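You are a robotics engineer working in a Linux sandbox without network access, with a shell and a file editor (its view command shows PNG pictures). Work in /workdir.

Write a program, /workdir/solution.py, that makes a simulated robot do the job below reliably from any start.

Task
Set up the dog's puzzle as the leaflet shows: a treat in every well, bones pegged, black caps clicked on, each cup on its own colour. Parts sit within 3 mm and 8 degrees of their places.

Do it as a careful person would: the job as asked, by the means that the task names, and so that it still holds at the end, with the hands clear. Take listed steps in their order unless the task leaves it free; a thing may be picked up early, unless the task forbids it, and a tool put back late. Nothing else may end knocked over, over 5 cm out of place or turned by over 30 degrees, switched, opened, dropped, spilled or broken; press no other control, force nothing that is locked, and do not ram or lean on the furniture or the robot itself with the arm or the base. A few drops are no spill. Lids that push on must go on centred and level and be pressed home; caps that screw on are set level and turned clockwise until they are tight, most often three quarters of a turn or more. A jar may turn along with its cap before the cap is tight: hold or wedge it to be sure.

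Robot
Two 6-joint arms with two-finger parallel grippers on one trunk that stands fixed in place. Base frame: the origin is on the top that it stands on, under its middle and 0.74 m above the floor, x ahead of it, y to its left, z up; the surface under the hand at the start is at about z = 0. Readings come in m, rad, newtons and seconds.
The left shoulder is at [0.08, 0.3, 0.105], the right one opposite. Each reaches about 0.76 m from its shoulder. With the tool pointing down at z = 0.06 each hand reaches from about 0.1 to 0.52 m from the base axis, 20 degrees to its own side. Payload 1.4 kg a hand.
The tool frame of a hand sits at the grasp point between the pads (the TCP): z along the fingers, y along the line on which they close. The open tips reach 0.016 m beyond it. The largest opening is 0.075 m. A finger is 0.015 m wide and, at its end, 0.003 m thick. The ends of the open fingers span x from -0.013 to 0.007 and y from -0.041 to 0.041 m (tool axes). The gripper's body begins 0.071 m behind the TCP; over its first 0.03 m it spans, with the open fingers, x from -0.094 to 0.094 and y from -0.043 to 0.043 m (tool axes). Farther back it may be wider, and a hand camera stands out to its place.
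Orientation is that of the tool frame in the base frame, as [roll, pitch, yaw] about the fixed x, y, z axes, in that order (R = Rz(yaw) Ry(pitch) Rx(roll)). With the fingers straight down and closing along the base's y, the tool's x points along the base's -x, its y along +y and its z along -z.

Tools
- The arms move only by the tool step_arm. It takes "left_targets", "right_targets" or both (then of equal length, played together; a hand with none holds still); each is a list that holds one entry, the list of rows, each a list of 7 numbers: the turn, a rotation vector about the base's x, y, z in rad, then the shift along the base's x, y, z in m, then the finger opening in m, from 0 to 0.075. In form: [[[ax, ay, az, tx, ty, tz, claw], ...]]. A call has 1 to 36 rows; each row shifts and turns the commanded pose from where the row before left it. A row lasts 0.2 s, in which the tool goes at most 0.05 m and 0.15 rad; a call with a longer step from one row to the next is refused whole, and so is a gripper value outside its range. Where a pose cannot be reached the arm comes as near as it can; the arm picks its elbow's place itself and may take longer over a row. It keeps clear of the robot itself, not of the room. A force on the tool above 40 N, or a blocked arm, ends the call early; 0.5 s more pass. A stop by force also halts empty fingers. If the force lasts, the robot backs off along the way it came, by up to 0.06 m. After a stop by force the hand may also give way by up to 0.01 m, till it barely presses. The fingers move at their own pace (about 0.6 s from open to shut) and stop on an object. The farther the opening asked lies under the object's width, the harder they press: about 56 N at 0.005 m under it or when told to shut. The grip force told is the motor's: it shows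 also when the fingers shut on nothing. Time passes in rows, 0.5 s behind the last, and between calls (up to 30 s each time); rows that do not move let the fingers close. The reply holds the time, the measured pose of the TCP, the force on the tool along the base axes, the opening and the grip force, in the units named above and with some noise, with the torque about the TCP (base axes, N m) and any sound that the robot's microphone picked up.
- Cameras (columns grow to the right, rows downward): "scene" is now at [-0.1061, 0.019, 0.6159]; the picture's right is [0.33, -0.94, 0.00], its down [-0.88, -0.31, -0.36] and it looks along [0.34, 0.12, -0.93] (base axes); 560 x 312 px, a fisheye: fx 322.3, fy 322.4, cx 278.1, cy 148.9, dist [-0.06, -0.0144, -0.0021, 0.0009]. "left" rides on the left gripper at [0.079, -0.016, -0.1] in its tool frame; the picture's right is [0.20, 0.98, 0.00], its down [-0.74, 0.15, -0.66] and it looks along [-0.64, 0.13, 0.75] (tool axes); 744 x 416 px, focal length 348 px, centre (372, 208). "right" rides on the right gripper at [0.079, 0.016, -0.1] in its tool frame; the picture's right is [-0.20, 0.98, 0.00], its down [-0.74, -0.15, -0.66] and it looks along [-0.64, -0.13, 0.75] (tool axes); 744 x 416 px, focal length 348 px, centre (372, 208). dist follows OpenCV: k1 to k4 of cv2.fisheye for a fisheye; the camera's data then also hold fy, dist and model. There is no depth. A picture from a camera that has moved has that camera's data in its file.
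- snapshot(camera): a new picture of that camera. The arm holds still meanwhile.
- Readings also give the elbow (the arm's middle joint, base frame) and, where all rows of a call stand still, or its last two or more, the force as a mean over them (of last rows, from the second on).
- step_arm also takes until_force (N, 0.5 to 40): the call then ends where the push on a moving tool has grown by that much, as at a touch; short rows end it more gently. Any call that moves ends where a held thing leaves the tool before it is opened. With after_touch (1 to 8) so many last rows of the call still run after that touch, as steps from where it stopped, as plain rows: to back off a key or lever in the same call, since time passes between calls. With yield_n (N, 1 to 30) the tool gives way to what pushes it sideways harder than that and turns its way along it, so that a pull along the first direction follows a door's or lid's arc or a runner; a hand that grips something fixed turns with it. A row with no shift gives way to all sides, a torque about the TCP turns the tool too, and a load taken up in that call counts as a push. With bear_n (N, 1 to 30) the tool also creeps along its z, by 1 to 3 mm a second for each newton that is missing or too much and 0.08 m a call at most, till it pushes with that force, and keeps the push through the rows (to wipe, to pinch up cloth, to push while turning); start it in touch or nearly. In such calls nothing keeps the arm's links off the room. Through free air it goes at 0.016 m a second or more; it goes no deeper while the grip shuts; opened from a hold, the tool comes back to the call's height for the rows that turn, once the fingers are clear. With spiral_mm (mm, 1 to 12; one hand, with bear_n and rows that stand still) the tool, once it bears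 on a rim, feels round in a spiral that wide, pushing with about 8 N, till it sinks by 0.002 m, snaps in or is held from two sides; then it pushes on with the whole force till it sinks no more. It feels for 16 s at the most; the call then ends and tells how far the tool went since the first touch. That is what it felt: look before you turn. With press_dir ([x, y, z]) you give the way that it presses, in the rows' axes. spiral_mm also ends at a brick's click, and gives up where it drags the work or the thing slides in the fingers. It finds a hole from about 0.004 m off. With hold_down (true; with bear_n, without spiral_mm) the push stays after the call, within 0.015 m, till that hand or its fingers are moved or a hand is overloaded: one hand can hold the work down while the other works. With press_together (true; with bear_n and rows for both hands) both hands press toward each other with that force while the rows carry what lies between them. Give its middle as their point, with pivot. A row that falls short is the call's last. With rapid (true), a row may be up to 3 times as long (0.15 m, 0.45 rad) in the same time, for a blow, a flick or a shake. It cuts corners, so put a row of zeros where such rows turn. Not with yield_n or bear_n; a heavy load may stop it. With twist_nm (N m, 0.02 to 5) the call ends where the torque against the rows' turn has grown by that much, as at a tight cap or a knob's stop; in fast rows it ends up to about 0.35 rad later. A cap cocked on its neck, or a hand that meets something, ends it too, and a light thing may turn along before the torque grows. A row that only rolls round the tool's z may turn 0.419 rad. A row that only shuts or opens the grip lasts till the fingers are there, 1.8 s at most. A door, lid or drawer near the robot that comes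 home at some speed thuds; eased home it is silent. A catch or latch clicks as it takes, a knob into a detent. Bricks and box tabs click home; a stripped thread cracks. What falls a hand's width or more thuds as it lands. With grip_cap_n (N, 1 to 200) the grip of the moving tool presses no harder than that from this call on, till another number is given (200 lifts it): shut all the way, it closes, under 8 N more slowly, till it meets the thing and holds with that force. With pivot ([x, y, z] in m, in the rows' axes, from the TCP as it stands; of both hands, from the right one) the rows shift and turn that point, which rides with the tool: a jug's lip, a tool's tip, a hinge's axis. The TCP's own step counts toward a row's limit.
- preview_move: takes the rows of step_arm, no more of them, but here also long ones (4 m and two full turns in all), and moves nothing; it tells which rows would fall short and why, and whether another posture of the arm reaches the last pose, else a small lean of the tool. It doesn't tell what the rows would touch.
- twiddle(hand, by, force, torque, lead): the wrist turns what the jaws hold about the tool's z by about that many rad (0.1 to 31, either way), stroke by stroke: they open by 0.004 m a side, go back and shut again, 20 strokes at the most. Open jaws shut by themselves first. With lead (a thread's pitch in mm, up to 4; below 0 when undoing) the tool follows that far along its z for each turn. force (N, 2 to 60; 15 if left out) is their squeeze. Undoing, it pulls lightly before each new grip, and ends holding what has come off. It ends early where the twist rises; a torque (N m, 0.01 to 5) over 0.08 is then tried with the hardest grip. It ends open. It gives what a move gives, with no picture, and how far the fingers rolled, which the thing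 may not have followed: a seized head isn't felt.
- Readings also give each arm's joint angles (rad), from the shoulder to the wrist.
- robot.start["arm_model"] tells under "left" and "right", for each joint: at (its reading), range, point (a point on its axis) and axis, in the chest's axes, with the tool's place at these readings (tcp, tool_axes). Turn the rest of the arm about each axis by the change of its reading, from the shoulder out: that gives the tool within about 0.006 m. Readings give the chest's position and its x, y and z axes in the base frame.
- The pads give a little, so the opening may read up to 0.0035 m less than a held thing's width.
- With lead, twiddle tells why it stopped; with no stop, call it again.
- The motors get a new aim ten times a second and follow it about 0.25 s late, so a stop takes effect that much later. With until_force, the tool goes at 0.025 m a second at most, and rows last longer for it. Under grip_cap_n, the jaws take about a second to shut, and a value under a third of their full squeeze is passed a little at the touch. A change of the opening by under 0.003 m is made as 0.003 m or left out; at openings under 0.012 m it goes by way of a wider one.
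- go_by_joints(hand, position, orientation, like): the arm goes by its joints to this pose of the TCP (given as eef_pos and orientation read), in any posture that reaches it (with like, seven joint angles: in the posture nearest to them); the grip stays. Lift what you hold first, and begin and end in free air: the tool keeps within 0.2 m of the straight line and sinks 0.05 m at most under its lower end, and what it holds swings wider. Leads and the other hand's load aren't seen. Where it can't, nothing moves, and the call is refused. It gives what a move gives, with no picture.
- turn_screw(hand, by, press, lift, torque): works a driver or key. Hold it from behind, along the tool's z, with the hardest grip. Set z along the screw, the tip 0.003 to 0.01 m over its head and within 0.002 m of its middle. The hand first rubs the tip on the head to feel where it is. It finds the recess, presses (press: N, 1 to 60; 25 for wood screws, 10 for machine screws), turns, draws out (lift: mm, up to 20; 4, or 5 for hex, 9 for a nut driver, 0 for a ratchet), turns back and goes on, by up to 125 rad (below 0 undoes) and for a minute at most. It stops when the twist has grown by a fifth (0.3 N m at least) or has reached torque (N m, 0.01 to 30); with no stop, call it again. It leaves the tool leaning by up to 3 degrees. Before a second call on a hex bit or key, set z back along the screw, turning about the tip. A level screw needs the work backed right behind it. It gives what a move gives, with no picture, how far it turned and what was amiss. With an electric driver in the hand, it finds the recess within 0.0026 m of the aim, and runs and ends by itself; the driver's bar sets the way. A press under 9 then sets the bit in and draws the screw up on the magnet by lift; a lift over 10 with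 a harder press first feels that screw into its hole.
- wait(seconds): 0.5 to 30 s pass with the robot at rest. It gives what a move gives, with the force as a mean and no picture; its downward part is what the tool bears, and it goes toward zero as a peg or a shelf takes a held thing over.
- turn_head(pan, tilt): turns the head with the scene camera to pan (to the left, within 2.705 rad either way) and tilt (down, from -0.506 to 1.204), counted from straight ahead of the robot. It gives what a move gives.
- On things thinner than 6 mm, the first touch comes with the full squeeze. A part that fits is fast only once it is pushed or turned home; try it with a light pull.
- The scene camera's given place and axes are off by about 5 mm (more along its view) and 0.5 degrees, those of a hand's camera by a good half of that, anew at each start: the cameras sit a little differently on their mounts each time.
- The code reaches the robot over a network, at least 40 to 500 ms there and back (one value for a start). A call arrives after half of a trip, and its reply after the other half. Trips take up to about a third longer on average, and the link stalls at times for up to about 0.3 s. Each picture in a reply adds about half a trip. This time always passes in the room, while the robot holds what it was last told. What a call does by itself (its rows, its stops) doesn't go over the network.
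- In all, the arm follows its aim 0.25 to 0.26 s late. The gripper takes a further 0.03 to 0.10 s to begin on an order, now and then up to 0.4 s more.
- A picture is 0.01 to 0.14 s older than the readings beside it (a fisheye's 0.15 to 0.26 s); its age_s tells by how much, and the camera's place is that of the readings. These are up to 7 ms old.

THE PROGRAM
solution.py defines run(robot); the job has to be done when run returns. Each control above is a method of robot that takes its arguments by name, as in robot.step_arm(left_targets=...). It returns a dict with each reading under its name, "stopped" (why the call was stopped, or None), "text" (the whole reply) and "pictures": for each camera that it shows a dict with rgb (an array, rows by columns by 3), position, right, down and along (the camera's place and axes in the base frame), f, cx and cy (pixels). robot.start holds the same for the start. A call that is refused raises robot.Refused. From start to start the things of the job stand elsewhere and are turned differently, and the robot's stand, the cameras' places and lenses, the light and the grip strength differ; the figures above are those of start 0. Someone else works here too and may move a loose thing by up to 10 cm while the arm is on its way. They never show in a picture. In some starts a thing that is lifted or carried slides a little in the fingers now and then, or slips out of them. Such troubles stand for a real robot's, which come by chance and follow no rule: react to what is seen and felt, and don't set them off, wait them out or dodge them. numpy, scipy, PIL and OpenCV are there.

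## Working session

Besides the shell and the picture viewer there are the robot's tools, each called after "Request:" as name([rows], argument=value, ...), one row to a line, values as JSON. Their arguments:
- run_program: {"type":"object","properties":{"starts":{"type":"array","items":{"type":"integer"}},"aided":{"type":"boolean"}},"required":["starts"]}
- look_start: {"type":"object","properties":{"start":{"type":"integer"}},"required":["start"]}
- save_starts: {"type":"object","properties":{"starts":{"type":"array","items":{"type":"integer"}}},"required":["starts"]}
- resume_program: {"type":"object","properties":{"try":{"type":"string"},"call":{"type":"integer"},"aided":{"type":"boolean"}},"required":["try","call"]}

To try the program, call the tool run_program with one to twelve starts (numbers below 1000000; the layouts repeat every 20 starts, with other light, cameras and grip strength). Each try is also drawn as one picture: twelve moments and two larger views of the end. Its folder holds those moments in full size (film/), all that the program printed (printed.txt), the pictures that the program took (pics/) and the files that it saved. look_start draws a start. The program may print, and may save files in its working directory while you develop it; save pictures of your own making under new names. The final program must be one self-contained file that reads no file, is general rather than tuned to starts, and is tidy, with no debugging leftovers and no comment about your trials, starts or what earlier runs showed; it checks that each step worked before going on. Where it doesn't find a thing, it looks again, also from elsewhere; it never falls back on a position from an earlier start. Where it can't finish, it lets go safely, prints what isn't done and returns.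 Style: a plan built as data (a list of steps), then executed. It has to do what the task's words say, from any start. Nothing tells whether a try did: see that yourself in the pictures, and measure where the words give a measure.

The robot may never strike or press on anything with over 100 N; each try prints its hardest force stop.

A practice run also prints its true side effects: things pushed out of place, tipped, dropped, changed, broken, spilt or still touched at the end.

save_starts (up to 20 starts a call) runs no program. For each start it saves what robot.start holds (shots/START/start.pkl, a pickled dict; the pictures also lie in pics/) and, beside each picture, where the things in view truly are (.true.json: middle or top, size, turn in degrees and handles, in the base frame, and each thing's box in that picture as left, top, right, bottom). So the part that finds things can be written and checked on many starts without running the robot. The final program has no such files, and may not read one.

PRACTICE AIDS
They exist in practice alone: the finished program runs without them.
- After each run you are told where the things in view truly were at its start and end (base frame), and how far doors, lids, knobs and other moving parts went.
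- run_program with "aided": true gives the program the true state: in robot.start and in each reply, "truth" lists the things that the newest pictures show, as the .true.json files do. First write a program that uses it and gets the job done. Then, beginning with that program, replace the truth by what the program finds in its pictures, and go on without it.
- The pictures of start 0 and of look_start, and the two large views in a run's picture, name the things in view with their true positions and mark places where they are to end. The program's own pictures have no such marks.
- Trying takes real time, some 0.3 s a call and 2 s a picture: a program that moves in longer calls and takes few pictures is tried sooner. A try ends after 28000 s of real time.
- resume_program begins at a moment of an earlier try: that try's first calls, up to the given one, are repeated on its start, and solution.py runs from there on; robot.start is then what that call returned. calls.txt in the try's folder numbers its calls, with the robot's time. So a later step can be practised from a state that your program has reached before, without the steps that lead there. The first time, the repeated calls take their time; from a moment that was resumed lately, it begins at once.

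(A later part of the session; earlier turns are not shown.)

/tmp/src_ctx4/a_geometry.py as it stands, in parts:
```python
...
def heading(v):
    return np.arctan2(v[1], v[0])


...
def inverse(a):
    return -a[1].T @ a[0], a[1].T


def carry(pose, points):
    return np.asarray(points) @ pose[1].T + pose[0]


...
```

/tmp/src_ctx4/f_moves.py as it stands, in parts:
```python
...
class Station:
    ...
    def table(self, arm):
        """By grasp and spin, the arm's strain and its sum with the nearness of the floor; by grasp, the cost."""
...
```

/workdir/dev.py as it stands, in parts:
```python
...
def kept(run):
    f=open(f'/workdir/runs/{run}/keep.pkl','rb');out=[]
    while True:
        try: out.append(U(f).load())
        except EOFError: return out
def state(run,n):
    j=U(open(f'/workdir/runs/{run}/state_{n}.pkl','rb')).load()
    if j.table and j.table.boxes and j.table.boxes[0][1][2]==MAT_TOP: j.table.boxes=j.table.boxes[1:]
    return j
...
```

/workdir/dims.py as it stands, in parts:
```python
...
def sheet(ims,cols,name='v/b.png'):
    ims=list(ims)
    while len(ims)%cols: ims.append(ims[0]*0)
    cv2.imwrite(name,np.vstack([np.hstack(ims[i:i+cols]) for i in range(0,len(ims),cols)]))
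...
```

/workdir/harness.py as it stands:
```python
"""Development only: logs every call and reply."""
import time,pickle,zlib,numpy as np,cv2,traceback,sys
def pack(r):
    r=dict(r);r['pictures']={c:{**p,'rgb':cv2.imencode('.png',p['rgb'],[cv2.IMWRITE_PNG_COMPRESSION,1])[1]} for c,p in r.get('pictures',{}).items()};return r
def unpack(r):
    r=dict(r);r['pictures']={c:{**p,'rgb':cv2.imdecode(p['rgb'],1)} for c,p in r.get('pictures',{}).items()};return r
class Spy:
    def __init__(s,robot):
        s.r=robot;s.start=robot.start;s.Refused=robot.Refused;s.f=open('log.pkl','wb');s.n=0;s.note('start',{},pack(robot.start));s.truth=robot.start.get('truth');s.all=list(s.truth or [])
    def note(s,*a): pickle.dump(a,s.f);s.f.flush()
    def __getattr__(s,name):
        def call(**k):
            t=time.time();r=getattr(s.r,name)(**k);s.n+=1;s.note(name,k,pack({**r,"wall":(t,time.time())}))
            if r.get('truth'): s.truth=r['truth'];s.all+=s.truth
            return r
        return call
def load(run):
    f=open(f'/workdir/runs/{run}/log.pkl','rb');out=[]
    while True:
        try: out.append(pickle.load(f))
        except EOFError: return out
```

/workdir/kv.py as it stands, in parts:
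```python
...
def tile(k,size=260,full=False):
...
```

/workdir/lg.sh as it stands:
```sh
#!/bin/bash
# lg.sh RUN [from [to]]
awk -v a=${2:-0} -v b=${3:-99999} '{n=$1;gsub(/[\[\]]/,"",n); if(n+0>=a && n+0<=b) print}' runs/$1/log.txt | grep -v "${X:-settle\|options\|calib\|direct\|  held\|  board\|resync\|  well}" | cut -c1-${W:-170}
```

Request:
run_program(starts=[21,23,25,26,29,30,31,33,34,35,38,39], aided=true)

```text
start 21: the program ran to its end; ended at 1128 s after 475 calls; force stops 0; side effects: none; picture: runs/021_start21/film.png
truly, at the start (base frame, m): marrow treat middle [0.272, 0.202, 0.018], turned 80.0 degrees; marrow treat middle [0.246, 0.373, 0.012], turned -16.0 degrees; marrow treat middle [0.125, 0.119, 0.009], turned 20.0 degrees; marrow treat middle [0.246, 0.25, 0.018], turned 0.0 degrees; marrow treat middle [0.52, 0.268, 0.011], turned -90.0 degrees; marrow treat middle [0.427, 0.313, 0.018], turned -116.0 degrees; marrow treat middle [0.354, 0.351, 0.018], turned 59.0 degrees; marrow treat middle [0.293, 0.144, 0.018], turned -90.0 degrees; green puzzle cup middle [0.46, 0.075, 0.03], turned -13.0 degrees; red puzzle cup middle [0.49, 0.198, 0.03], turned 5.0 degrees; yellow puzzle cup middle [0.425, 0.162, 0.03], turned 13.0 degrees; purple puzzle cup middle [0.368, 0.276, 0.03], turned 162.0 degrees; bone paddle middle [0.497, -0.361, 0.021], turned -170.0 degrees; lock peg middle [0.448, -0.151, 0.028], turned -158.0 degrees; bone paddle middle [0.37, -0.28, 0.021], turned -90.0 degrees; lock peg middle [0.44, -0.253, 0.028], turned -167.0 degrees
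truly, at the end (base frame, m): green puzzle cup middle [0.254, 0.071, 0.06], turned -29.0 degrees; red puzzle cup middle [0.255, 0.004, 0.06], turned -98.0 degrees; yellow puzzle cup middle [0.254, -0.065, 0.06], turned -27.0 degrees; purple puzzle cup middle [0.255, -0.132, 0.06], turned 110.0 degrees; bone paddle middle [0.348, -0.097, 0.051], turned -90.0 degrees; lock peg middle [0.326, 0.039, 0.046], turned -176.0 degrees; bone paddle middle [0.347, 0.038, 0.051], turned -90.0 degrees; lock peg middle [0.326, -0.098, 0.046], turned -177.0 degrees; black post cap middle [0.358, 0.038, 0.073], turned 124.0 degrees; black post cap middle [0.358, -0.098, 0.073], turned 9.0 degrees
calls 475 cpu 88 MB 198

start 23: the program ran to its end; ended at 4498 s after 1073 calls; force stops 0; side effects: none; picture: runs/021_start23/film.png
truly, at the start (base frame, m): marrow treat middle [0.263, 0.205, 0.018], turned 177.0 degrees; marrow treat middle [0.264, 0.243, 0.018], turned -3.0 degrees; marrow treat middle [0.199, 0.188, 0.018], turned -173.0 degrees; marrow treat middle [0.129, 0.159, 0.009], turned -48.0 degrees; marrow treat middle [0.446, 0.322, 0.018], turned 179.0 degrees; marrow treat middle [0.289, 0.288, 0.018], turned 170.0 degrees; marrow treat middle [0.313, 0.33, 0.018], turned -144.0 degrees; marrow treat middle [0.293, 0.144, 0.018], turned -90.0 degrees; green puzzle cup middle [0.486, -0.122, 0.03], turned -6.0 degrees; red puzzle cup middle [0.45, 0.245, 0.03], turned -54.0 degrees; yellow puzzle cup middle [0.474, 0.072, 0.03], turned 120.0 degrees; purple puzzle cup middle [0.372, 0.195, 0.03], turned 131.0 degrees; bone paddle middle [0.408, -0.247, 0.021], turned 155.0 degrees; lock peg middle [0.422, -0.111, 0.028], turned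 -136.0 degrees; bone paddle middle [0.343, -0.384, 0.021], turned -48.0 degrees; lock peg middle [0.305, -0.29, 0.028], turned -90.0 degrees
truly, at the end (base frame, m): marrow treat middle [0.264, 0.243, 0.018], turned -3.0 degrees; marrow treat middle [0.446, 0.322, 0.018], turned 179.0 degrees; marrow treat middle [0.289, 0.288, 0.018], turned 170.0 degrees; marrow treat middle [0.313, 0.33, 0.018], turned -144.0 degrees; green puzzle cup middle [0.486, -0.122, 0.03], turned -6.0 degrees; red puzzle cup middle [0.45, 0.245, 0.03], turned -54.0 degrees; yellow puzzle cup middle [0.474, 0.072, 0.03], turned 120.0 degrees; purple puzzle cup middle [0.372, 0.195, 0.03], turned 131.0 degrees; bone paddle middle [0.408, -0.247, 0.021], turned 155.0 degrees; lock peg middle [0.422, -0.111, 0.028], turned -136.0 degrees; bone paddle middle [0.343, -0.384, 0.021], turned -48.0 degrees; lock peg middle [0.305, -0.29, 0.028], turned -90.0 degrees; black post cap middle [0.128, -0.181, 0.009], turned -73.0 degrees; black post cap middle [0.17, -0.253, 0.014], turned -16.0 degrees; yellow t-shirt middle [0.431, 0.518, 0.032], its own corners (two of the hem, then the upper outer ends) [[0.435, 0.439, 0.001], [0.427, 0.511, 0.001], [0.529, 0.567, 0.001], [0.354, 0.463, 0.001]], the middle of its top edge [0.453, 0.602, 0.005], 20% lying open; address label middle [0.185, 0.73, 0.075], turned -90.0 degrees
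treat 1: the treat is not where it was seen
treat 5: no treat is to be seen
treat 5: the treat is not where it was seen
treat 5: the treat is not where it was seen
treat 5: no treat is to be seen
treat 5: no treat is to be seen
treat 5: no treat is to be seen
treat 5: no treat is to be seen
dev time limit
calls 1073 cpu 653 MB 328

start 25: the program ran to its end; ended at 1143 s after 479 calls; force stops 0; side effects: none; picture: runs/021_start25/film.png
truly, at the start (base frame, m): marrow treat middle [0.273, 0.221, 0.018], turned -72.0 degrees; marrow treat middle [0.231, 0.372, 0.013], turned -10.0 degrees; marrow treat middle [0.124, 0.15, 0.009], turned -71.0 degrees; marrow treat middle [0.275, 0.275, 0.018], turned 162.0 degrees; marrow treat middle [0.412, 0.289, 0.018], turned -46.0 degrees; marrow treat middle [0.402, 0.372, 0.013], turned -74.0 degrees; marrow treat middle [0.521, 0.211, 0.011], turned -88.0 degrees; marrow treat middle [0.445, 0.354, 0.018], turned 103.0 degrees; green puzzle cup middle [0.376, 0.189, 0.03], turned 157.0 degrees; red puzzle cup middle [0.35, 0.28, 0.03], turned 102.0 degrees; yellow puzzle cup middle [0.456, 0.105, 0.03], turned 147.0 degrees; purple puzzle cup middle [0.512, 0.273, 0.027], turned -85.0 degrees; bone paddle middle [0.483, -0.348, 0.021], turned 72.0 degrees; lock peg middle [0.455, 0.01, 0.028], turned -150.0 degrees; bone paddle middle [0.37, -0.28, 0.021], turned -90.0 degrees; lock peg middle [0.388, -0.365, 0.028], turned -79.0 degrees
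truly, at the end (base frame, m): green puzzle cup middle [0.254, 0.072, 0.06], turned 129.0 degrees; red puzzle cup middle [0.254, 0.003, 0.06], turned 46.0 degrees; yellow puzzle cup middle [0.255, -0.065, 0.06], turned 111.0 degrees; purple puzzle cup middle [0.254, -0.133, 0.06], turned -125.0 degrees; bone paddle middle [0.347, -0.098, 0.051], turned -90.0 degrees; lock peg middle [0.325, -0.098, 0.046], turned -164.0 degrees; bone paddle middle [0.347, 0.038, 0.051], turned -90.0 degrees; lock peg middle [0.326, 0.038, 0.046], turned -63.0 degrees; black post cap middle [0.358, 0.038, 0.073], turned 154.0 degrees; black post cap middle [0.358, -0.098, 0.073], turned 67.0 degrees
calls 479 cpu 93 MB 198

start 26: the program ran to its end; ended at 1230 s after 509 calls; force stops 0; side effects: none; picture: runs/021_start26/film.png
truly, at the start (base frame, m): marrow treat middle [0.239, 0.615, 0.018], turned -90.0 degrees; marrow treat middle [0.159, 0.405, 0.011], turned 87.0 degrees; marrow treat middle [0.231, 0.448, 0.018], turned -90.0 degrees; marrow treat middle [0.383, 0.681, 0.011], turned -173.0 degrees; marrow treat middle [0.446, 0.679, 0.011], turned 0.0 degrees; marrow treat middle [0.319, 0.515, 0.018], turned 156.0 degrees; marrow treat middle [0.293, 0.444, 0.018], turned -90.0 degrees; green puzzle cup middle [0.442, 0.422, 0.03], turned 113.0 degrees; red puzzle cup middle [0.41, 0.552, 0.03], turned 158.0 degrees; yellow puzzle cup middle [0.455, 0.283, 0.03], turned 52.0 degrees; purple puzzle cup middle [0.487, 0.585, 0.03], turned -114.0 degrees; bone paddle middle [0.392, 0.034, 0.021], turned 4.0 degrees; lock peg middle [0.437, 0.139, 0.028], turned 174.0 degrees; bone paddle middle [0.344, -0.089, 0.021], turned 80.0 degrees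; lock peg middle [0.284, 0.08, 0.028], turned 65.0 degrees; black post cap middle [0.118, 0.104, 0.009], turned 102.0 degrees
truly, at the end (base frame, m): green puzzle cup middle [0.254, 0.372, 0.06], turned 136.0 degrees; red puzzle cup middle [0.255, 0.303, 0.06], turned 114.0 degrees; yellow puzzle cup middle [0.254, 0.235, 0.06], turned 38.0 degrees; purple puzzle cup middle [0.254, 0.167, 0.06], turned 177.0 degrees; bone paddle middle [0.348, 0.338, 0.051], turned -90.0 degrees; lock peg middle [0.326, 0.202, 0.046], turned -166.0 degrees; bone paddle middle [0.348, 0.202, 0.051], turned -90.0 degrees; lock peg middle [0.325, 0.338, 0.046], turned 108.0 degrees; black post cap middle [0.358, 0.338, 0.073], turned -169.0 degrees; black post cap middle [0.358, 0.202, 0.073], turned 143.0 degrees
cap 2: the cap has swung in the fingers
calls 509 cpu 94 MB 201

start 29: the program ran to its end; ended at 1152 s after 483 calls; force stops 0; side effects: none; picture: runs/021_start29/film.png
truly, at the start (base frame, m): marrow treat middle [0.277, 0.375, 0.011], turned 0.0 degrees; marrow treat middle [0.232, 0.301, 0.018], turned 118.0 degrees; marrow treat middle [0.205, 0.189, 0.018], turned -25.0 degrees; marrow treat middle [0.184, 0.108, 0.018], turned -107.0 degrees; marrow treat middle [0.371, 0.305, 0.018], turned -134.0 degrees; marrow treat middle [0.292, 0.261, 0.018], turned -90.0 degrees; marrow treat middle [0.341, 0.255, 0.018], turned 29.0 degrees; marrow treat middle [0.335, 0.358, 0.018], turned 9.0 degrees; green puzzle cup middle [0.483, 0.108, 0.03], turned 23.0 degrees; red puzzle cup middle [0.464, 0.223, 0.03], turned 115.0 degrees; yellow puzzle cup middle [0.319, 0.159, 0.03], turned 123.0 degrees; purple puzzle cup middle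 [0.441, 0.307, 0.03], turned -4.0 degrees; bone paddle middle [0.455, -0.28, 0.021], turned -90.0 degrees; lock peg middle [0.476, 0.02, 0.028], turned -62.0 degrees; bone paddle middle [0.37, -0.28, 0.021], turned -90.0 degrees; lock peg middle [0.291, -0.372, 0.028], turned 26.0 degrees
truly, at the end (base frame, m): green puzzle cup middle [0.254, 0.071, 0.06], turned -25.0 degrees; red puzzle cup middle [0.255, 0.004, 0.06], turned 68.0 degrees; yellow puzzle cup middle [0.254, -0.065, 0.06], turned 41.0 degrees; purple puzzle cup middle [0.255, -0.132, 0.06], turned -66.0 degrees; bone paddle middle [0.347, -0.098, 0.051], turned -93.0 degrees; lock peg middle [0.326, -0.098, 0.046], turned -21.0 degrees; bone paddle middle [0.347, 0.038, 0.051], turned -92.0 degrees; lock peg middle [0.325, 0.038, 0.046], turned 46.0 degrees; black post cap middle [0.358, 0.038, 0.073], turned 177.0 degrees; black post cap middle [0.358, -0.098, 0.073], turned -39.0 degrees
treat 2: the treat is not where it was seen
treat 7: the treat is not where it was seen
treat 7: the treat is not where it was seen
treat 7: the treat is not where it was seen
calls 483 cpu 109 MB 204

start 30: the program ran to its end; ended at 1341 s after 476 calls; force stops 0; side effects: none; picture: runs/021_start30/film.png
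truly, at the start (base frame, m): marrow treat middle [0.169, -0.024, 0.013], turned -7.0 degrees; marrow treat middle [0.159, -0.089, 0.011], turned 94.0 degrees; marrow treat middle [0.259, 0.158, 0.018], turned 21.0 degrees; marrow treat middle [0.262, 0.036, 0.018], turned 174.0 degrees; marrow treat middle [0.302, 0.158, 0.018], turned -127.0 degrees; marrow treat middle [0.387, 0.114, 0.018], turned -104.0 degrees; marrow treat middle [0.298, 0.005, 0.018], turned -90.0 degrees; marrow treat middle [0.293, -0.056, 0.018], turned -90.0 degrees; green puzzle cup middle [0.45, -0.069, 0.03], turned -91.0 degrees; red puzzle cup middle [0.324, 0.058, 0.03], turned 89.0 degrees; yellow puzzle cup middle [0.353, -0.042, 0.03], turned 111.0 degrees; purple puzzle cup middle [0.419, 0.045, 0.03], turned -40.0 degrees; bone paddle middle [0.455, -0.48, 0.021], turned -90.0 degrees; lock peg middle [0.437, -0.35, 0.028], turned -43.0 degrees; bone paddle middle [0.37, -0.48, 0.021], turned -90.0 degrees; black post cap middle [0.093, -0.461, 0.009], turned -156.0 degrees
truly, at the end (base frame, m): green puzzle cup middle [0.254, -0.127, 0.06], turned -77.0 degrees; red puzzle cup middle [0.255, -0.196, 0.06], turned 73.0 degrees; yellow puzzle cup middle [0.254, -0.263, 0.06], turned 116.0 degrees; purple puzzle cup middle [0.255, -0.332, 0.06], turned -108.0 degrees; bone paddle middle [0.348, -0.298, 0.051], turned -90.0 degrees; lock peg middle [0.326, -0.162, 0.046], turned -35.0 degrees; bone paddle middle [0.348, -0.161, 0.051], turned -90.0 degrees; lock peg middle [0.326, -0.298, 0.046], turned 100.0 degrees; black post cap middle [0.358, -0.162, 0.073], turned 37.0 degrees; black post cap middle [0.358, -0.298, 0.073], turned -44.0 degrees
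truly, parts that move: brown carton right bottom flap turns from 90 (shut) to 0 (open) degrees: -0 at the start, -0 to -0 on the way, -0 at the end
treat 8: the treat is not where it was seen
cap 2: the cap is not where it was seen
cap 2: the cap is not where it was seen
cap 2: the cap is not where it was seen
calls 476 cpu 137 MB 199

start 31: the program ran to its end; ended at 1227 s after 478 calls; force stops 0; side effects: none; picture: runs/021_start31/film.png
truly, at the start (base frame, m): marrow treat middle [0.266, -0.028, 0.018], turned -170.0 degrees; marrow treat middle [0.181, -0.009, 0.018], turned 125.0 degrees; marrow treat middle [0.095, -0.081, 0.009], turned -147.0 degrees; marrow treat middle [0.148, -0.061, 0.009], turned -170.0 degrees; marrow treat middle [0.4, -0.01, 0.018], turned -117.0 degrees; marrow treat middle [0.415, 0.175, 0.011], turned -1.0 degrees; marrow treat middle [0.345, 0.121, 0.018], turned 135.0 degrees; marrow treat middle [0.285, 0.124, 0.018], turned 24.0 degrees; green puzzle cup middle [0.438, -0.334, 0.03], turned -12.0 degrees; red puzzle cup middle [0.402, 0.11, 0.03], turned -4.0 degrees; yellow puzzle cup middle [0.453, -0.252, 0.03], turned 71.0 degrees; purple puzzle cup middle [0.514, 0.066, 0.027], turned 21.0 degrees; bone paddle middle [0.455, -0.48, 0.021], turned -90.0 degrees; lock peg middle [0.305, -0.43, 0.028], turned -90.0 degrees; bone paddle middle [0.37, -0.48, 0.021], turned -90.0 degrees; lock peg middle [0.387, -0.588, 0.028], turned -42.0 degrees
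truly, at the end (base frame, m): green puzzle cup middle [0.255, -0.128, 0.06], turned 21.0 degrees; red puzzle cup middle [0.254, -0.195, 0.06], turned -80.0 degrees; yellow puzzle cup middle [0.254, -0.265, 0.06], turned 62.0 degrees; purple puzzle cup middle [0.254, -0.331, 0.06], turned -54.0 degrees; bone paddle middle [0.348, -0.162, 0.051], turned -90.0 degrees; lock peg middle [0.325, -0.162, 0.046], turned -65.0 degrees; bone paddle middle [0.348, -0.298, 0.051], turned -91.0 degrees; lock peg middle [0.326, -0.298, 0.046], turned 6.0 degrees; black post cap middle [0.358, -0.162, 0.073], turned -115.0 degrees; black post cap middle [0.358, -0.298, 0.073], turned 112.0 degrees; red tape gun middle [0.119, 0.677, 0.029], turned 5.0 degrees; address label middle [0.185, 0.53, 0.075], turned -90.0 degrees
truly, parts that move: brown carton right bottom flap turns from 90 (shut) to 0 (open) degrees: -0 at the start, -0 to -0 on the way, -0 at the end; brown carton back bottom flap turns from 90 (shut) to 0 (open) degrees: 0 at the start, 0 to 0 on the way, 0 at the end
treat 8: the treat is not where it was seen
calls 478 cpu 115 MB 208

start 33: the program ran to its end; ended at 1660 s after 537 calls; force stops 0; side effects: none; picture: runs/021_start33/film.png
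truly, at the start (base frame, m): marrow treat middle [0.183, 0.131, 0.011], turned -2.0 degrees; marrow treat middle [0.16, -0.114, 0.018], turned 168.0 degrees; marrow treat middle [0.218, 0.066, 0.018], turned 42.0 degrees; marrow treat middle [0.077, -0.124, 0.009], turned 88.0 degrees; marrow treat middle [0.467, -0.035, 0.011], turned 89.0 degrees; marrow treat middle [0.3, -0.055, 0.018], turned -75.0 degrees; marrow treat middle [0.248, -0.075, 0.018], turned -33.0 degrees; marrow treat middle [0.35, -0.056, 0.018], turned -148.0 degrees; green puzzle cup middle [0.421, -0.165, 0.03], turned 113.0 degrees; red puzzle cup middle [0.448, 0.077, 0.03], turned -26.0 degrees; yellow puzzle cup middle [0.398, -0.335, 0.03], turned 49.0 degrees; purple puzzle cup middle [0.349, 0.079, 0.03], turned 13.0 degrees; bone paddle middle [0.436, -0.621, 0.021], turned -86.0 degrees; lock peg middle [0.389, -0.273, 0.028], turned 166.0 degrees; bone paddle middle [0.32, -0.53, 0.021], turned -90.0 degrees; lock peg middle [0.253, -0.572, 0.028], turned -115.0 degrees
truly, at the end (base frame, m): green puzzle cup middle [0.204, -0.178, 0.06], turned 153.0 degrees; red puzzle cup middle [0.204, -0.245, 0.06], turned -110.0 degrees; yellow puzzle cup middle [0.205, -0.314, 0.06], turned 5.0 degrees; purple puzzle cup middle [0.204, -0.382, 0.06], turned -19.0 degrees; bone paddle middle [0.298, -0.348, 0.051], turned -90.0 degrees; lock peg middle [0.276, -0.212, 0.046], turned -130.0 degrees; bone paddle middle [0.297, -0.212, 0.051], turned -93.0 degrees; lock peg middle [0.276, -0.348, 0.046], turned -56.0 degrees; black post cap middle [0.308, -0.348, 0.073], turned 50.0 degrees; black post cap middle [0.308, -0.212, 0.073], turned 81.0 degrees; brown carton back bottom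 flap middle [-0.046, 0.835, 0.011], turned to 0.0 degrees (shut 90.0, open 0.0); red tape gun middle [0.069, 0.627, 0.029], turned 5.0 degrees; address label middle [0.135, 0.48, 0.075], turned -90.0 degrees
truly, parts that move: brown carton back bottom flap turns from 90 (shut) to 0 (open) degrees: 0 at the start, 0 to 0 on the way, 0 at the end
treat 8: the treat is not where it was seen
bone 2: no arm can move the bone
bone 2: the bone is not where it was seen
bone 2: the bone is not where it was seen
bone 2: the bone is not where it was seen
cap 1: the cap is not where it was seen
peg 1: the peg doesn't go in
red cup: a pose is out of the left arm's reach
calls 537 cpu 181 MB 252

start 34: the program ran to its end; ended at 1471 s after 568 calls; force stops 0; side effects: none; picture: runs/021_start34/film.png
truly, at the start (base frame, m): marrow treat middle [0.114, 0.222, 0.011], turned 97.0 degrees; marrow treat middle [0.217, 0.193, 0.018], turned 155.0 degrees; marrow treat middle [0.132, 0.162, 0.018], turned -12.0 degrees; marrow treat middle [0.433, 0.398, 0.018], turned -143.0 degrees; marrow treat middle [0.383, 0.277, 0.018], turned 24.0 degrees; marrow treat middle [0.269, 0.275, 0.018], turned -52.0 degrees; green puzzle cup middle [0.409, 0.161, 0.03], turned -64.0 degrees; red puzzle cup middle [0.325, 0.31, 0.03], turned -90.0 degrees; yellow puzzle cup middle [0.428, -0.056, 0.03], turned 12.0 degrees; purple puzzle cup middle [0.305, 0.375, 0.03], turned 161.0 degrees; bone paddle middle [0.424, -0.215, 0.021], turned -81.0 degrees; lock peg middle [0.427, 0.039, 0.028], turned 71.0 degrees; bone paddle middle [0.293, -0.332, 0.021], turned 61.0 degrees; lock peg middle [0.356, -0.23, 0.028], turned 172.0 degrees; black post cap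 middle [0.056, -0.156, 0.009], turned -141.0 degrees; black post cap middle [0.191, -0.339, 0.018], turned 89.0 degrees
truly, at the end (base frame, m): green puzzle cup middle [0.204, 0.122, 0.06], turned -128.0 degrees; red puzzle cup middle [0.205, 0.054, 0.06], turned -160.0 degrees; yellow puzzle cup middle [0.205, -0.013, 0.06], turned 76.0 degrees; purple puzzle cup middle [0.205, -0.082, 0.06], turned 48.0 degrees; bone paddle middle [0.298, 0.088, 0.051], turned -90.0 degrees; lock peg middle [0.277, 0.088, 0.046], turned 160.0 degrees; bone paddle middle [0.298, -0.048, 0.051], turned -90.0 degrees; lock peg middle [0.276, -0.048, 0.046], turned 156.0 degrees; black post cap middle [0.308, 0.088, 0.073], turned -64.0 degrees; black post cap middle [0.308, -0.048, 0.073], turned -169.0 degrees
cap 1: the left arm stopped: out of reach
yellow cup: the yellow cup doesn't go in
calls 568 cpu 120 MB 216

start 35: the program ran to its end; ended at 1453 s after 535 calls; force stops 0; side effects: none; picture: runs/021_start35/film.png
truly, at the start (base frame, m): marrow treat middle [0.209, 0.1, 0.018], turned 8.0 degrees; marrow treat middle [0.114, -0.132, 0.011], turned -91.0 degrees; marrow treat middle [0.026, -0.113, 0.009], turned -7.0 degrees; marrow treat middle [0.19, 0.008, 0.018], turned -103.0 degrees; marrow treat middle [0.294, 0.098, 0.018], turned -89.0 degrees; marrow treat middle [0.275, -0.027, 0.018], turned -57.0 degrees; marrow treat middle [0.352, 0.126, 0.011], turned -3.0 degrees; marrow treat middle [0.246, 0.084, 0.018], turned 180.0 degrees; green puzzle cup middle [0.35, -0.067, 0.03], turned -46.0 degrees; red puzzle cup middle [0.325, 0.032, 0.03], turned 97.0 degrees; yellow puzzle cup middle [0.425, -0.283, 0.03],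 turned -38.0 degrees; purple puzzle cup middle [0.398, 0.054, 0.03], turned -45.0 degrees; bone paddle middle [0.435, -0.619, 0.021], turned 170.0 degrees; lock peg middle [0.37, -0.452, 0.028], turned 27.0 degrees; bone paddle middle [0.268, -0.626, 0.021], turned 92.0 degrees; lock peg middle [0.342, -0.583, 0.028], turned 58.0 degrees
truly, at the end (base frame, m): marrow treat middle [0.206, -0.178, 0.027], turned -1.0 degrees; green puzzle cup middle [0.204, -0.178, 0.06], turned -46.0 degrees; red puzzle cup middle [0.205, -0.246, 0.06], turned 31.0 degrees; yellow puzzle cup middle [0.205, -0.314, 0.06], turned -89.0 degrees; purple puzzle cup middle [0.205, -0.382, 0.06], turned -158.0 degrees; bone paddle middle [0.298, -0.348, 0.051], turned -90.0 degrees; lock peg middle [0.276, -0.212, 0.046], turned 57.0 degrees; bone paddle middle [0.298, -0.212, 0.051], turned -90.0 degrees; lock peg middle [0.277, -0.348, 0.046], turned 110.0 degrees; black post cap middle [0.308, -0.212, 0.073], turned -14.0 degrees; black post cap middle [0.308, -0.348, 0.073], turned 159.0 degrees; brown carton right bottom flap middle [-0.042, 0.8, 0.005], turned to -0.0 degrees (shut 90.0, open 0.0); red tape gun middle [0.069, 0.627, 0.029], turned 5.0 degrees; brown carton back bottom flap middle [-0.046, 0.835, 0.011], turned to 0.0 degrees (shut 90.0, open 0.0); address label middle [0.135, 0.48, 0.075], turned -90.0 degrees; label feeder middle [0.161, 0.48, 0.038], turned -90.0 degrees
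truly, parts that move: brown carton right bottom flap turns from 90 (shut) to 0 (open) degrees: -0 at the start, -0 to -0 on the way, -0 at the end; brown carton back bottom flap turns from 90 (shut) to 0 (open) degrees: 0 at the start, 0 to 0 on the way, 0 at the end
green cup: the green cup doesn't go in
calls 535 cpu 103 MB 210

start 38: the program ran to its end; ended at 1418 s after 552 calls; force stops 0; side effects: none; picture: runs/021_start38/film.png
truly, at the start (base frame, m): marrow treat middle [0.25, 0.336, 0.018], turned -34.0 degrees; marrow treat middle [0.022, 0.128, 0.009], turned -18.0 degrees; marrow treat middle [0.183, 0.264, 0.018], turned 108.0 degrees; marrow treat middle [0.515, 0.31, 0.011], turned 91.0 degrees; marrow treat middle [0.451, 0.293, 0.018], turned -105.0 degrees; marrow treat middle [0.311, 0.352, 0.018], turned -94.0 degrees; marrow treat middle [0.467, 0.362, 0.018], turned 15.0 degrees; green puzzle cup middle [0.458, 0.207, 0.03], turned 47.0 degrees; red puzzle cup middle [0.452, 0.423, 0.03], turned 64.0 degrees; yellow puzzle cup middle [0.327, 0.259, 0.03], turned 133.0 degrees; purple puzzle cup middle [0.353, 0.453, 0.03], turned 64.0 degrees; bone paddle middle [0.455, -0.18, 0.021], turned -90.0 degrees; lock peg middle [0.448, 0.038, 0.028], turned 164.0 degrees; bone paddle middle [0.37, -0.18, 0.021], turned -90.0 degrees; lock peg middle [0.296, -0.242, 0.028], turned -134.0 degrees; black post cap middle [0.068, -0.079, 0.009], turned -26.0 degrees
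truly, at the end (base frame, m): green puzzle cup middle [0.255, 0.172, 0.06], turned 18.0 degrees; red puzzle cup middle [0.254, 0.104, 0.06], turned 10.0 degrees; yellow puzzle cup middle [0.254, 0.035, 0.06], turned 98.0 degrees; purple puzzle cup middle [0.255, -0.032, 0.06], turned -15.0 degrees; bone paddle middle [0.348, 0.002, 0.051], turned -90.0 degrees; lock peg middle [0.325, 0.138, 0.046], turned -167.0 degrees; bone paddle middle [0.347, 0.138, 0.051], turned -90.0 degrees; lock peg middle [0.326, 0.003, 0.046], turned -157.0 degrees; black post cap middle [0.358, 0.138, 0.073], turned -67.0 degrees; black post cap middle [0.358, 0.002, 0.073], turned -143.0 degrees
bone 2: the bone doesn't go in
calls 552 cpu 112 MB 279

start 39: the program ran to its end; ended at 1125 s after 436 calls; force stops 0; side effects: none; picture: runs/021_start39/film.png
truly, at the start (base frame, m): marrow treat middle [0.094, 0.041, 0.009], turned -1.0 degrees; marrow treat middle [0.24, 0.295, 0.018], turned 67.0 degrees; marrow treat middle [0.25, 0.137, 0.018], turned -43.0 degrees; marrow treat middle [0.276, 0.2, 0.018], turned -64.0 degrees; marrow treat middle [0.358, 0.177, 0.018], turned -42.0 degrees; marrow treat middle [0.311, 0.327, 0.011], turned -2.0 degrees; marrow treat middle [0.335, 0.253, 0.018], turned -85.0 degrees; marrow treat middle [0.453, 0.17, 0.018], turned 115.0 degrees; green puzzle cup middle [0.45, 0.061, 0.03], turned 102.0 degrees; red puzzle cup middle [0.401, 0.324, 0.027], turned 133.0 degrees; yellow puzzle cup middle [0.349, 0.117, 0.03], turned 52.0 degrees; purple puzzle cup middle [0.513, 0.201, 0.027], turned -3.0 degrees; bone paddle middle [0.455, -0.33, 0.021], turned -90.0 degrees; lock peg middle [0.427, -0.205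, 0.028], turned 156.0 degrees; bone paddle middle [0.37, -0.33, 0.021], turned -90.0 degrees; lock peg middle [0.412, -0.434, 0.028], turned 8.0 degrees
truly, at the end (base frame, m): green puzzle cup middle [0.255, 0.022, 0.06], turned 54.0 degrees; red puzzle cup middle [0.255, -0.046, 0.06], turned -117.0 degrees; yellow puzzle cup middle [0.254, -0.113, 0.06], turned 20.0 degrees; purple puzzle cup middle [0.254, -0.183, 0.06], turned -31.0 degrees; bone paddle middle [0.347, -0.012, 0.051], turned -90.0 degrees; lock peg middle [0.326, -0.012, 0.046], turned 146.0 degrees; bone paddle middle [0.347, -0.148, 0.051], turned -90.0 degrees; lock peg middle [0.325, -0.148, 0.046], turned 31.0 degrees; black post cap middle [0.358, -0.148, 0.073], turned 108.0 degrees; black post cap middle [0.358, -0.012, 0.073], turned -137.0 degrees
calls 436 cpu 71 MB 198
```

```bash
cd /workdir; ./lg.sh 021_start23 0 260 | cut -c1-150 | head -120; cat kv.py
```

```text
[9] board [295.7 -37.6  39. ] 0.12210471351148186 0.7408101722399717
[26]   search treat 0.40 0.77 [252.1 197.1  18.1]
[28]   search treat 0.37 0.13 [ 60.1 173.5  11. ]
[28]   search treat 0.34 0.11 [145.1  32.1  11. ]
[28]   search treat 0.32 0.07 [ 96.6 120.5  11. ]
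[28]   search treat 0.26 0.06 [99.  52.1 11. ]
[28]   search treat 0.21 0.04 [145.6 124.   11. ]
[47]   search treat 0.85 0.04 [ 427.6 -129.6   20. ]
[51]   search treat 0.69 0.00 [ 429.4 -112.1   20. ]
[51]   search treat 0.44 0.05 [ 500.8 -159.7   11.1]
[51]   search treat 0.25 0.30 [478.2 -99.4  22.1]
[58]   search treat 0.52 0.07 [459.6  81.7  20.1]
[63]   search treat 0.22 0.09 [ 131.4 -116.3   11. ]
[65]   search treat 0.35 0.04 [ 408.2 -493.3   11. ]
[65]   search treat 0.30 0.01 [ 432.7 -462.9   11. ]
[65]   search treat 0.21 0.02 [ 433.3 -439.2   11. ]
[67]   search treat 0.31 0.04 [ 148.  -316.3   11. ]
[67]   search treat 0.23 0.05 [ 91. -70.  11.]
[67]   search treat 0.22 0.06 [  89.3 -130.3   11. ]
[71]   search treat 0.25 0.13 [381.2 371.4  11. ]
[75]   search treat 0.68 0.08 [-69.8 -17.4  11.1]
[75]   search treat 0.25 0.05 [-16.6 -89.1  11. ]
[77]   search treat 0.51 0.32 [ 489.5 -259.4   11.1]
[77]   search treat 0.41 0.02 [ 343.8 -439.7   11. ]
[77]   search treat 0.36 0.09 [ 478.9 -202.7   20. ]
[77]   search treat 0.26 0.16 [ 269.8 -433.2   20. ]
[77]   search treat 0.22 0.02 [ 308.7 -434.9   11. ]
[80]   search treat 0.43 0.17 [487.  105.2  11. ]
[80]   search treat 0.29 0.09 [476.1 -69.3  22.3]
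[80]   search treat 0.24 0.16 [488.  -23.8  13.3]
[83]   search treat 0.36 0.12 [ 489.8 -279.2   20. ]
[83]   search treat 0.25 0.11 [ 473.8 -434.9   13.4]
[83]   search treat 0.25 0.04 [ 395.2 -470.    11. ]
[83]   search treat 0.24 0.08 [ 355.2 -545.7   11. ]
[83]   search treat 0.22 0.09 [ 367.4 -507.3   11. ]
[85]   search treat 0.25 0.15 [ 186.  -435.2   20. ]
[87]   search treat 0.23 0.04 [ 366.1 -452.9   11. ]
[91]   search treat 0.32 0.11 [147.5  78.8  11. ]
[91]   search treat 0.23 0.37 [125.  155.1  11. ]
[91]   search treat 0.20 0.05 [100.5  78.3  11. ]
[96]   search treat 0.32 0.04 [ -6.8 344.3  11.1]
[96]   search treat 0.25 0.07 [180.3 474.4  11. ]
[96]   search treat 0.23 0.04 [ 75.4 442.3  11. ]
[99]   search treat 0.79 0.01 [ 273.9 -299.9   20. ]
[99]   search treat 0.26 0.08 [ 479.3 -434.9   20. ]
[99]   search treat 0.25 0.09 [ 557.6 -338.3   11. ]
[99]   search treat 0.24 0.07 [ 502.7 -275.    11. ]
[102]   search treat 0.49 0.07 [276.  369.7  11. ]
[102]   search treat 0.21 0.21 [184.1 609.5  11. ]
[102]   search treat 0.20 0.11 [270.5 505.2  11. ]
[106]   search treat 0.23 0.10 [301.4 367.2  11.1]
[110]   search treat 0.33 0.08 [-31.9 586.6  11. ]
[110]   search treat 0.27 0.10 [ 14.6 552.8  11. ]
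[110]   search treat 0.26 0.20 [ 13.1 405.6  11. ]
[110]   search treat 0.22 0.04 [-48.8 388.   11. ]
[113]   search treat 0.36 0.02 [ 403.2 -665.2   11. ]
[113]   search treat 0.35 0.02 [ 474.2 -517.    11. ]
[115]   search treat 0.38 0.08 [ 402.8 -671.8   11. ]
[115]   search treat 0.33 0.12 [ 342.8 -595.7   11.1]
[115]   search treat 0.26 0.01 [ 372.6 -538.8   11. ]
[115]   search treat 0.22 0.01 [ 417.1 -505.6   11. ]
[115]   search treat 0.21 0.09 [ 293.9 -677.3   11. ]
[118]   search treat 0.47 0.35 [319.9 471.7  11. ]
[118]   search treat 0.32 0.04 [265.3 570.3  11. ]
[118]   search treat 0.25 0.17 [336.6 475.   11. ]
[126]   search treat 0.40 0.08 [270.2 610.8  11. ]
[129]   search treat 0.20 0.06 [ 230.3 -678.8   11. ]
[135]   search treat 0.21 0.10 [ 490.  -685.5   11. ]
[135] == treat 1 cpu 81
[135]   way 1.15 after 18 [('r', 38, [347, -141])]
[138]     truth-found [-56.8 -36.6  -2. ] tilt 0
[138]   seen treat 0.05 [117.8 173.6  11. ] tilt 90 moved [-2.1 20.7  2. ]
[138] !! treat 1: the treat is not where it was seen
[142] == treat 1 cpu 87
[142]   way 0.13 after 3 [('r', 38, [347, -141])]
[145]     truth-found [11.5 -0.1 -0.2] tilt 0
[145]   seen treat 0.75 [ 49.5 137.1   9.2] tilt 1 moved [-1.1  6.6  0.2]
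[145]   way -0.10 after 47 [('r', 39, [347, -141])]
[145]   take right grasp 39 cost -0.10 q [ 1.6  0.5  1.3  1.   1.5 -0.2]
[150]   grip gap 19.8 in hand [-0.2  0.8 16.9] 9.2
[152]     truth-found [11.6  2.4 -5.7] tilt 0
[154]     truth-found [9.8 7.6 2.9] tilt 0
[154]   miss 2.0
[161]     truth-found [9.9 8.4 1.5] tilt 0
[162] == treat 2 cpu 90
[162]   way 0.11 after 1 [('l', 38, [347, -69])]
[166]     truth-found [12.8  7.2 -0.1] tilt 0
[166]   seen treat 0.97 [280.2 136.8  18.1] tilt 0 moved [-5.1 -1.7  0.1]
[166]   way -0.59 after 1 [('l', 38, [347, -69])]
[166]   take left grasp 38 cost -0.59 q [ 0.6 -0.   2.   0.9  1.7  0.6]
[170]   grip gap 20.1 in hand [-1.7  1.1 15.7] 7.6
[172]     truth-found [11.3  7.5  1.4] tilt 1
[174]     truth-found [11.8  7.8  4.1] tilt 0
[174]   miss 3.6
[182]     truth-found [11.   9.1  2.5] tilt 0
[183] == treat 3 cpu 92
[183]   way -0.13 after 98 [('l', 36, [347, -5])]
[185]     truth-found [11.2  8.3 -0.1] tilt 0
[185]   seen treat 0.97 [187.8 179.7  18.1] tilt 0 moved [-1.2 -0.9  0.1]
[185]   way -0.21 after 87 [('l', 36, [347, -5])]
[185]   take left grasp 36 cost -0.21 q [ 0.8 -0.3  2.2  1.1  1.5 -0.8]
[190]   grip gap 20.1 in hand [-2.5  0.1 13.5] 9.3
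[192]     truth-found [12.4  9.6 -1.4] tilt 2
[194]     truth-found [11.1  7.8  4.8] tilt 3
[194]   miss 7.7
[202]     truth-found [11.7  6.2  3.2] tilt 0
[203] == treat 4 cpu 95
[203]   way 1.45 after 18 [('l', 32, [347, 66])]
[205]     truth-found [11.1  7.2 -0.1] tilt 0
[205]   seen treat 1.13 [251.9 197.8  18.1] tilt 0 moved [-0.3  0.7  0. ]
[205]   way 0.78 after 14 [('l', 32, [347, 66])]
[205]   take left grasp 32 cost 0.78 q [ 0.7  0.1  2.   1.2  1.8 -0.9]
[208]   grip gap 20.1 in hand [-3.5  0.9 15. ] 9.3
[210]     truth-found [12.2  8.9  0.7] tilt 1
[213]     truth-found [13.6  5.3  5.5] tilt 1
[213]   miss 4.0
[220]     truth-found [12.2  5.5  3.5] tilt 0
[221] == treat 5 cpu 99
[232]   search treat 0.38 0.13 [ 60.3 173.9  11. ]
[232]   search treat 0.35 0.09 [147.   41.2  11. ]
"""kv.py run tags [from to] : sheet of kept views"""
from dev import *
from dims import sheet
def tile(k,size=260,full=False):
    tag,n,v,things,truth,board=k;v=unpacked(v)
    items=[(t.kind.shape,t.pose) if isinstance(t,Part) else t for t in things]
    if full or tag in('board','survey'):
        s=-1 if v.fisheye is None else 1.33;h,w=v.hidden.shape;M=np.array([[s,0,w-1 if s<0 else 0],[0,s,h-1 if s<0 else 0.]],float);dim=(744,416)
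    else:
        ctr=v.project(items[0][1][0]);r=max(np.abs(v.project(carry(items[0][1],things[0].kind.shape.corners))-ctr).max()+14,55);s=size/2/r
        M=np.array([[-s,0,size/2+s*ctr[0]],[0,-s,size/2+s*ctr[1]]]);dim=(size,size)
    im=cv2.warpAffine(np.uint8(v.rgb[...,::-1]),M,dim,flags=cv2.INTER_CUBIC)
    if tag=='survey':
        for t in things:
            if t.score>.22: q=np.int32(M@[*v.project(t.pose[0]),1]);cv2.putText(im,t.kind.name[:2]+'%d'%(t.score*100),(int(q[0])+4,int(q[1])-5),0,.36,(0,255,255),1);cv2.circle(im,tuple(map(int,q)),1,(255,0,255),-1)
    elif DOTS:
      for shape,pose in items:
        for q in cast(v,shape,pose)[1]: cv2.circle(im,tuple(map(int,(M@[*q,1])*16)),10,(255,255,0),-1,cv2.LINE_AA,4)
    cv2.putText(im,f'{n} {tag}',(3,13),0,.45,(0,255,255),1)
    return im
DOTS=not os.environ.get('ND')
if __name__=='__main__':
    a=sys.argv;lo,hi=(int(a[3]),int(a[4])) if len(a)>4 else (0,1e9);full=bool(os.environ.get('FULL'))
    K=[k for r in a[1].split(',') for k in kept(r) if k[0] in a[2].split(',') and lo<=k[1]<=hi]
    if os.environ.get('KIND'): K=[k for k in K if isinstance(k[3][0],Part) and os.environ['KIND'] in k[3][0].kind.name]
    big=full or any(k[0] in('board','survey') for k in K)
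    sheet([tile(k,full=big) for k in K[:6 if big else 24]],2 if big else 6)
```

```bash
cd /workdir; cat > t21.py <<'E'
import kv
from kv import *
r=sys.argv[1];K=kept(r);T=[]
for n in map(int,sys.argv[2:]):
    T+=[tile(k,full=True) for k in K if k[1]==n][:1]
sheet(T,2)
E
python3 t21.py 021_start23 9 26 28 71 142 205
```

```text
(no output)
```

View /workdir/v/b.png

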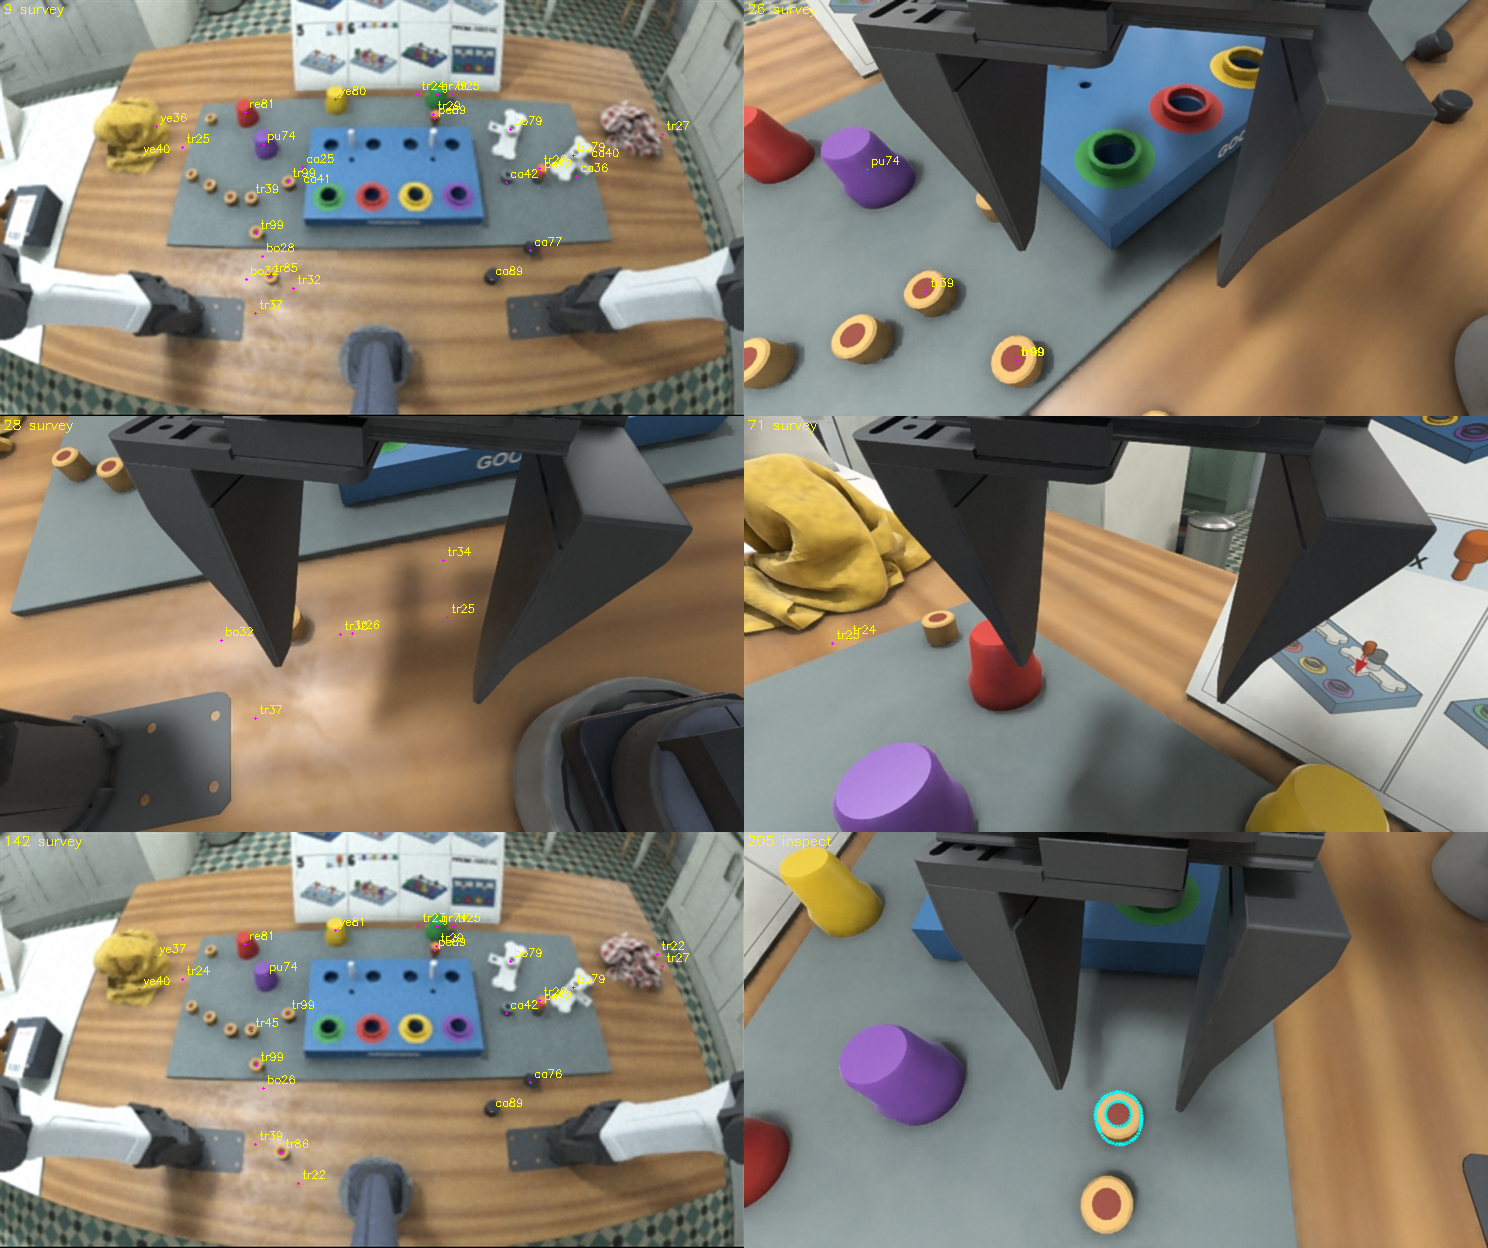

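```bash
cd /workdir; cat > t22.py <<'E'
from dev import *
import glob
for r in sorted(glob.glob('runs/02[01]_*')+glob.glob('runs/01[89]_*')):
    r=r[5:];S=sorted(int(f.split('_')[-1][:-4]) for f in glob.glob(f'runs/{r}/state_*.pkl'))
    if not S: continue
    j=state(r,S[0]);m=j.table.mat;print(r,carry(inverse(j.board),m[0][0])[:2]*1000,m[1][:2]*1000,'%.1f'%np.degrees(heading(m[0][1][:,0])-heading(j.board[1][:,0])),len(j.table.boxes),len(j.table.columns))
E
python3 t22.py; cat tab.py | head -40
```

```text
019_start1 [34.  0.] [161. 391.] 0.0 1 1451
019_start10 [36.  -3.1] [163. 390.] -0.2 1 1332
019_start11 [35. -2.] [162. 391.] 0.0 1 1319
019_start13 [37. -1.] [162. 392.] 0.0 1 1589
019_start14 [34. -1.] [163. 392.] 0.0 1 1400
019_start15 [35.  -2.9] [164. 394.] 0.2 1 1475
019_start18 [35.  3.] [162. 392.] 0.0 1 1422
019_start19 [35.  -0.1] [162. 391.] -0.2 1 1360
019_start3 [35. -2.] [162. 391.] 0.0 1 1433
019_start5 [35.   0.9] [164. 392.] -0.2 1 1408
019_start6 [34.  2.] [163. 393.] 0.0 1 1597
019_start9 [35.  -0.9] [164. 394.] 0.2 1 1419
020_start1 [35.  -0.1] [162. 391.] -0.2 1 1449
020_start10 [36.  -4.1] [163. 389.] -0.2 1 1326
020_start11 [35. -2.] [162. 391.] 0.0 1 1325
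020_start13 [37. -1.] [162. 392.] 0.0 1 1587
020_start14 [35. -1.] [162. 392.] 0.0 1 1402
020_start15 [36. -3.] [163. 394.] 0.0 1 1483
020_start18 [35.   0.9] [162. 392.] -0.2 1 1425
020_start19 [35.  -0.1] [162. 391.] -0.2 1 1359
020_start3 [35. -2.] [162. 391.] 0.0 1 1429
020_start5 [35.   0.9] [164. 392.] -0.2 1 1412
020_start6 [34.  2.] [163. 393.] 0.0 1 1600
020_start9 [35. -1.] [164. 394.] 0.0 1 1417
021_start21 [35. -1.] [162. 392.] 0.0 1 1423
021_start23 [ 35. -82.] [162. 313.] 0.0 1 1546
021_start25 [34.  0.] [161. 391.] 0.0 1 1399
021_start26 [35.  1.] [162. 392.] 0.0 1 1556
021_start29 [35.  -1.1] [162. 392.] -0.2 1 1354
021_start30 [36. -3.] [161. 390.] 0.0 1 1274
021_start31 [35. -0.] [160. 391.] 0.0 1 1356
021_start33 [35. -1.] [162. 392.] 0.0 1 1405
021_start34 [35. -1.] [162. 392.] 0.0 1 1367
021_start35 [35.  -1.9] [164. 393.] 0.2 1 1493
021_start38 [35.   0.1] [164. 393.] 0.2 1 1445
021_start39 [34.  0.] [161. 391.] 0.0 1 1396
import json,pickle,numpy as np
for i in range(20):
    T={}
    for c in ['scene','left','right']:
        for t in json.load(open(f'shots/{i}/pics/000_{c}.true.json'))['things']:
            T[(t['name'],tuple(t['centre']))]=t
    s=pickle.load(open(f'shots/{i}/start.pkl','rb'))
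    print('--',i,np.round(s['left_eef_pos'],2),np.round(s['right_eef_pos'],2))
    by={}
    for t in T.values(): by.setdefault(t['name'].split()[-1] if 'cup' not in t['name'] else 'cup',[]).append(t)
    for k,v in by.items():
        print('  ',k,' '.join('(%d,%d,%d%s%s)'%(*[round(1000*a) for a in t['centre']],' t%d'%t['tilt'] if t['tilt'] else '',' y%d'%t['yaw'] if k=='paddle' else '') for t in v))
```

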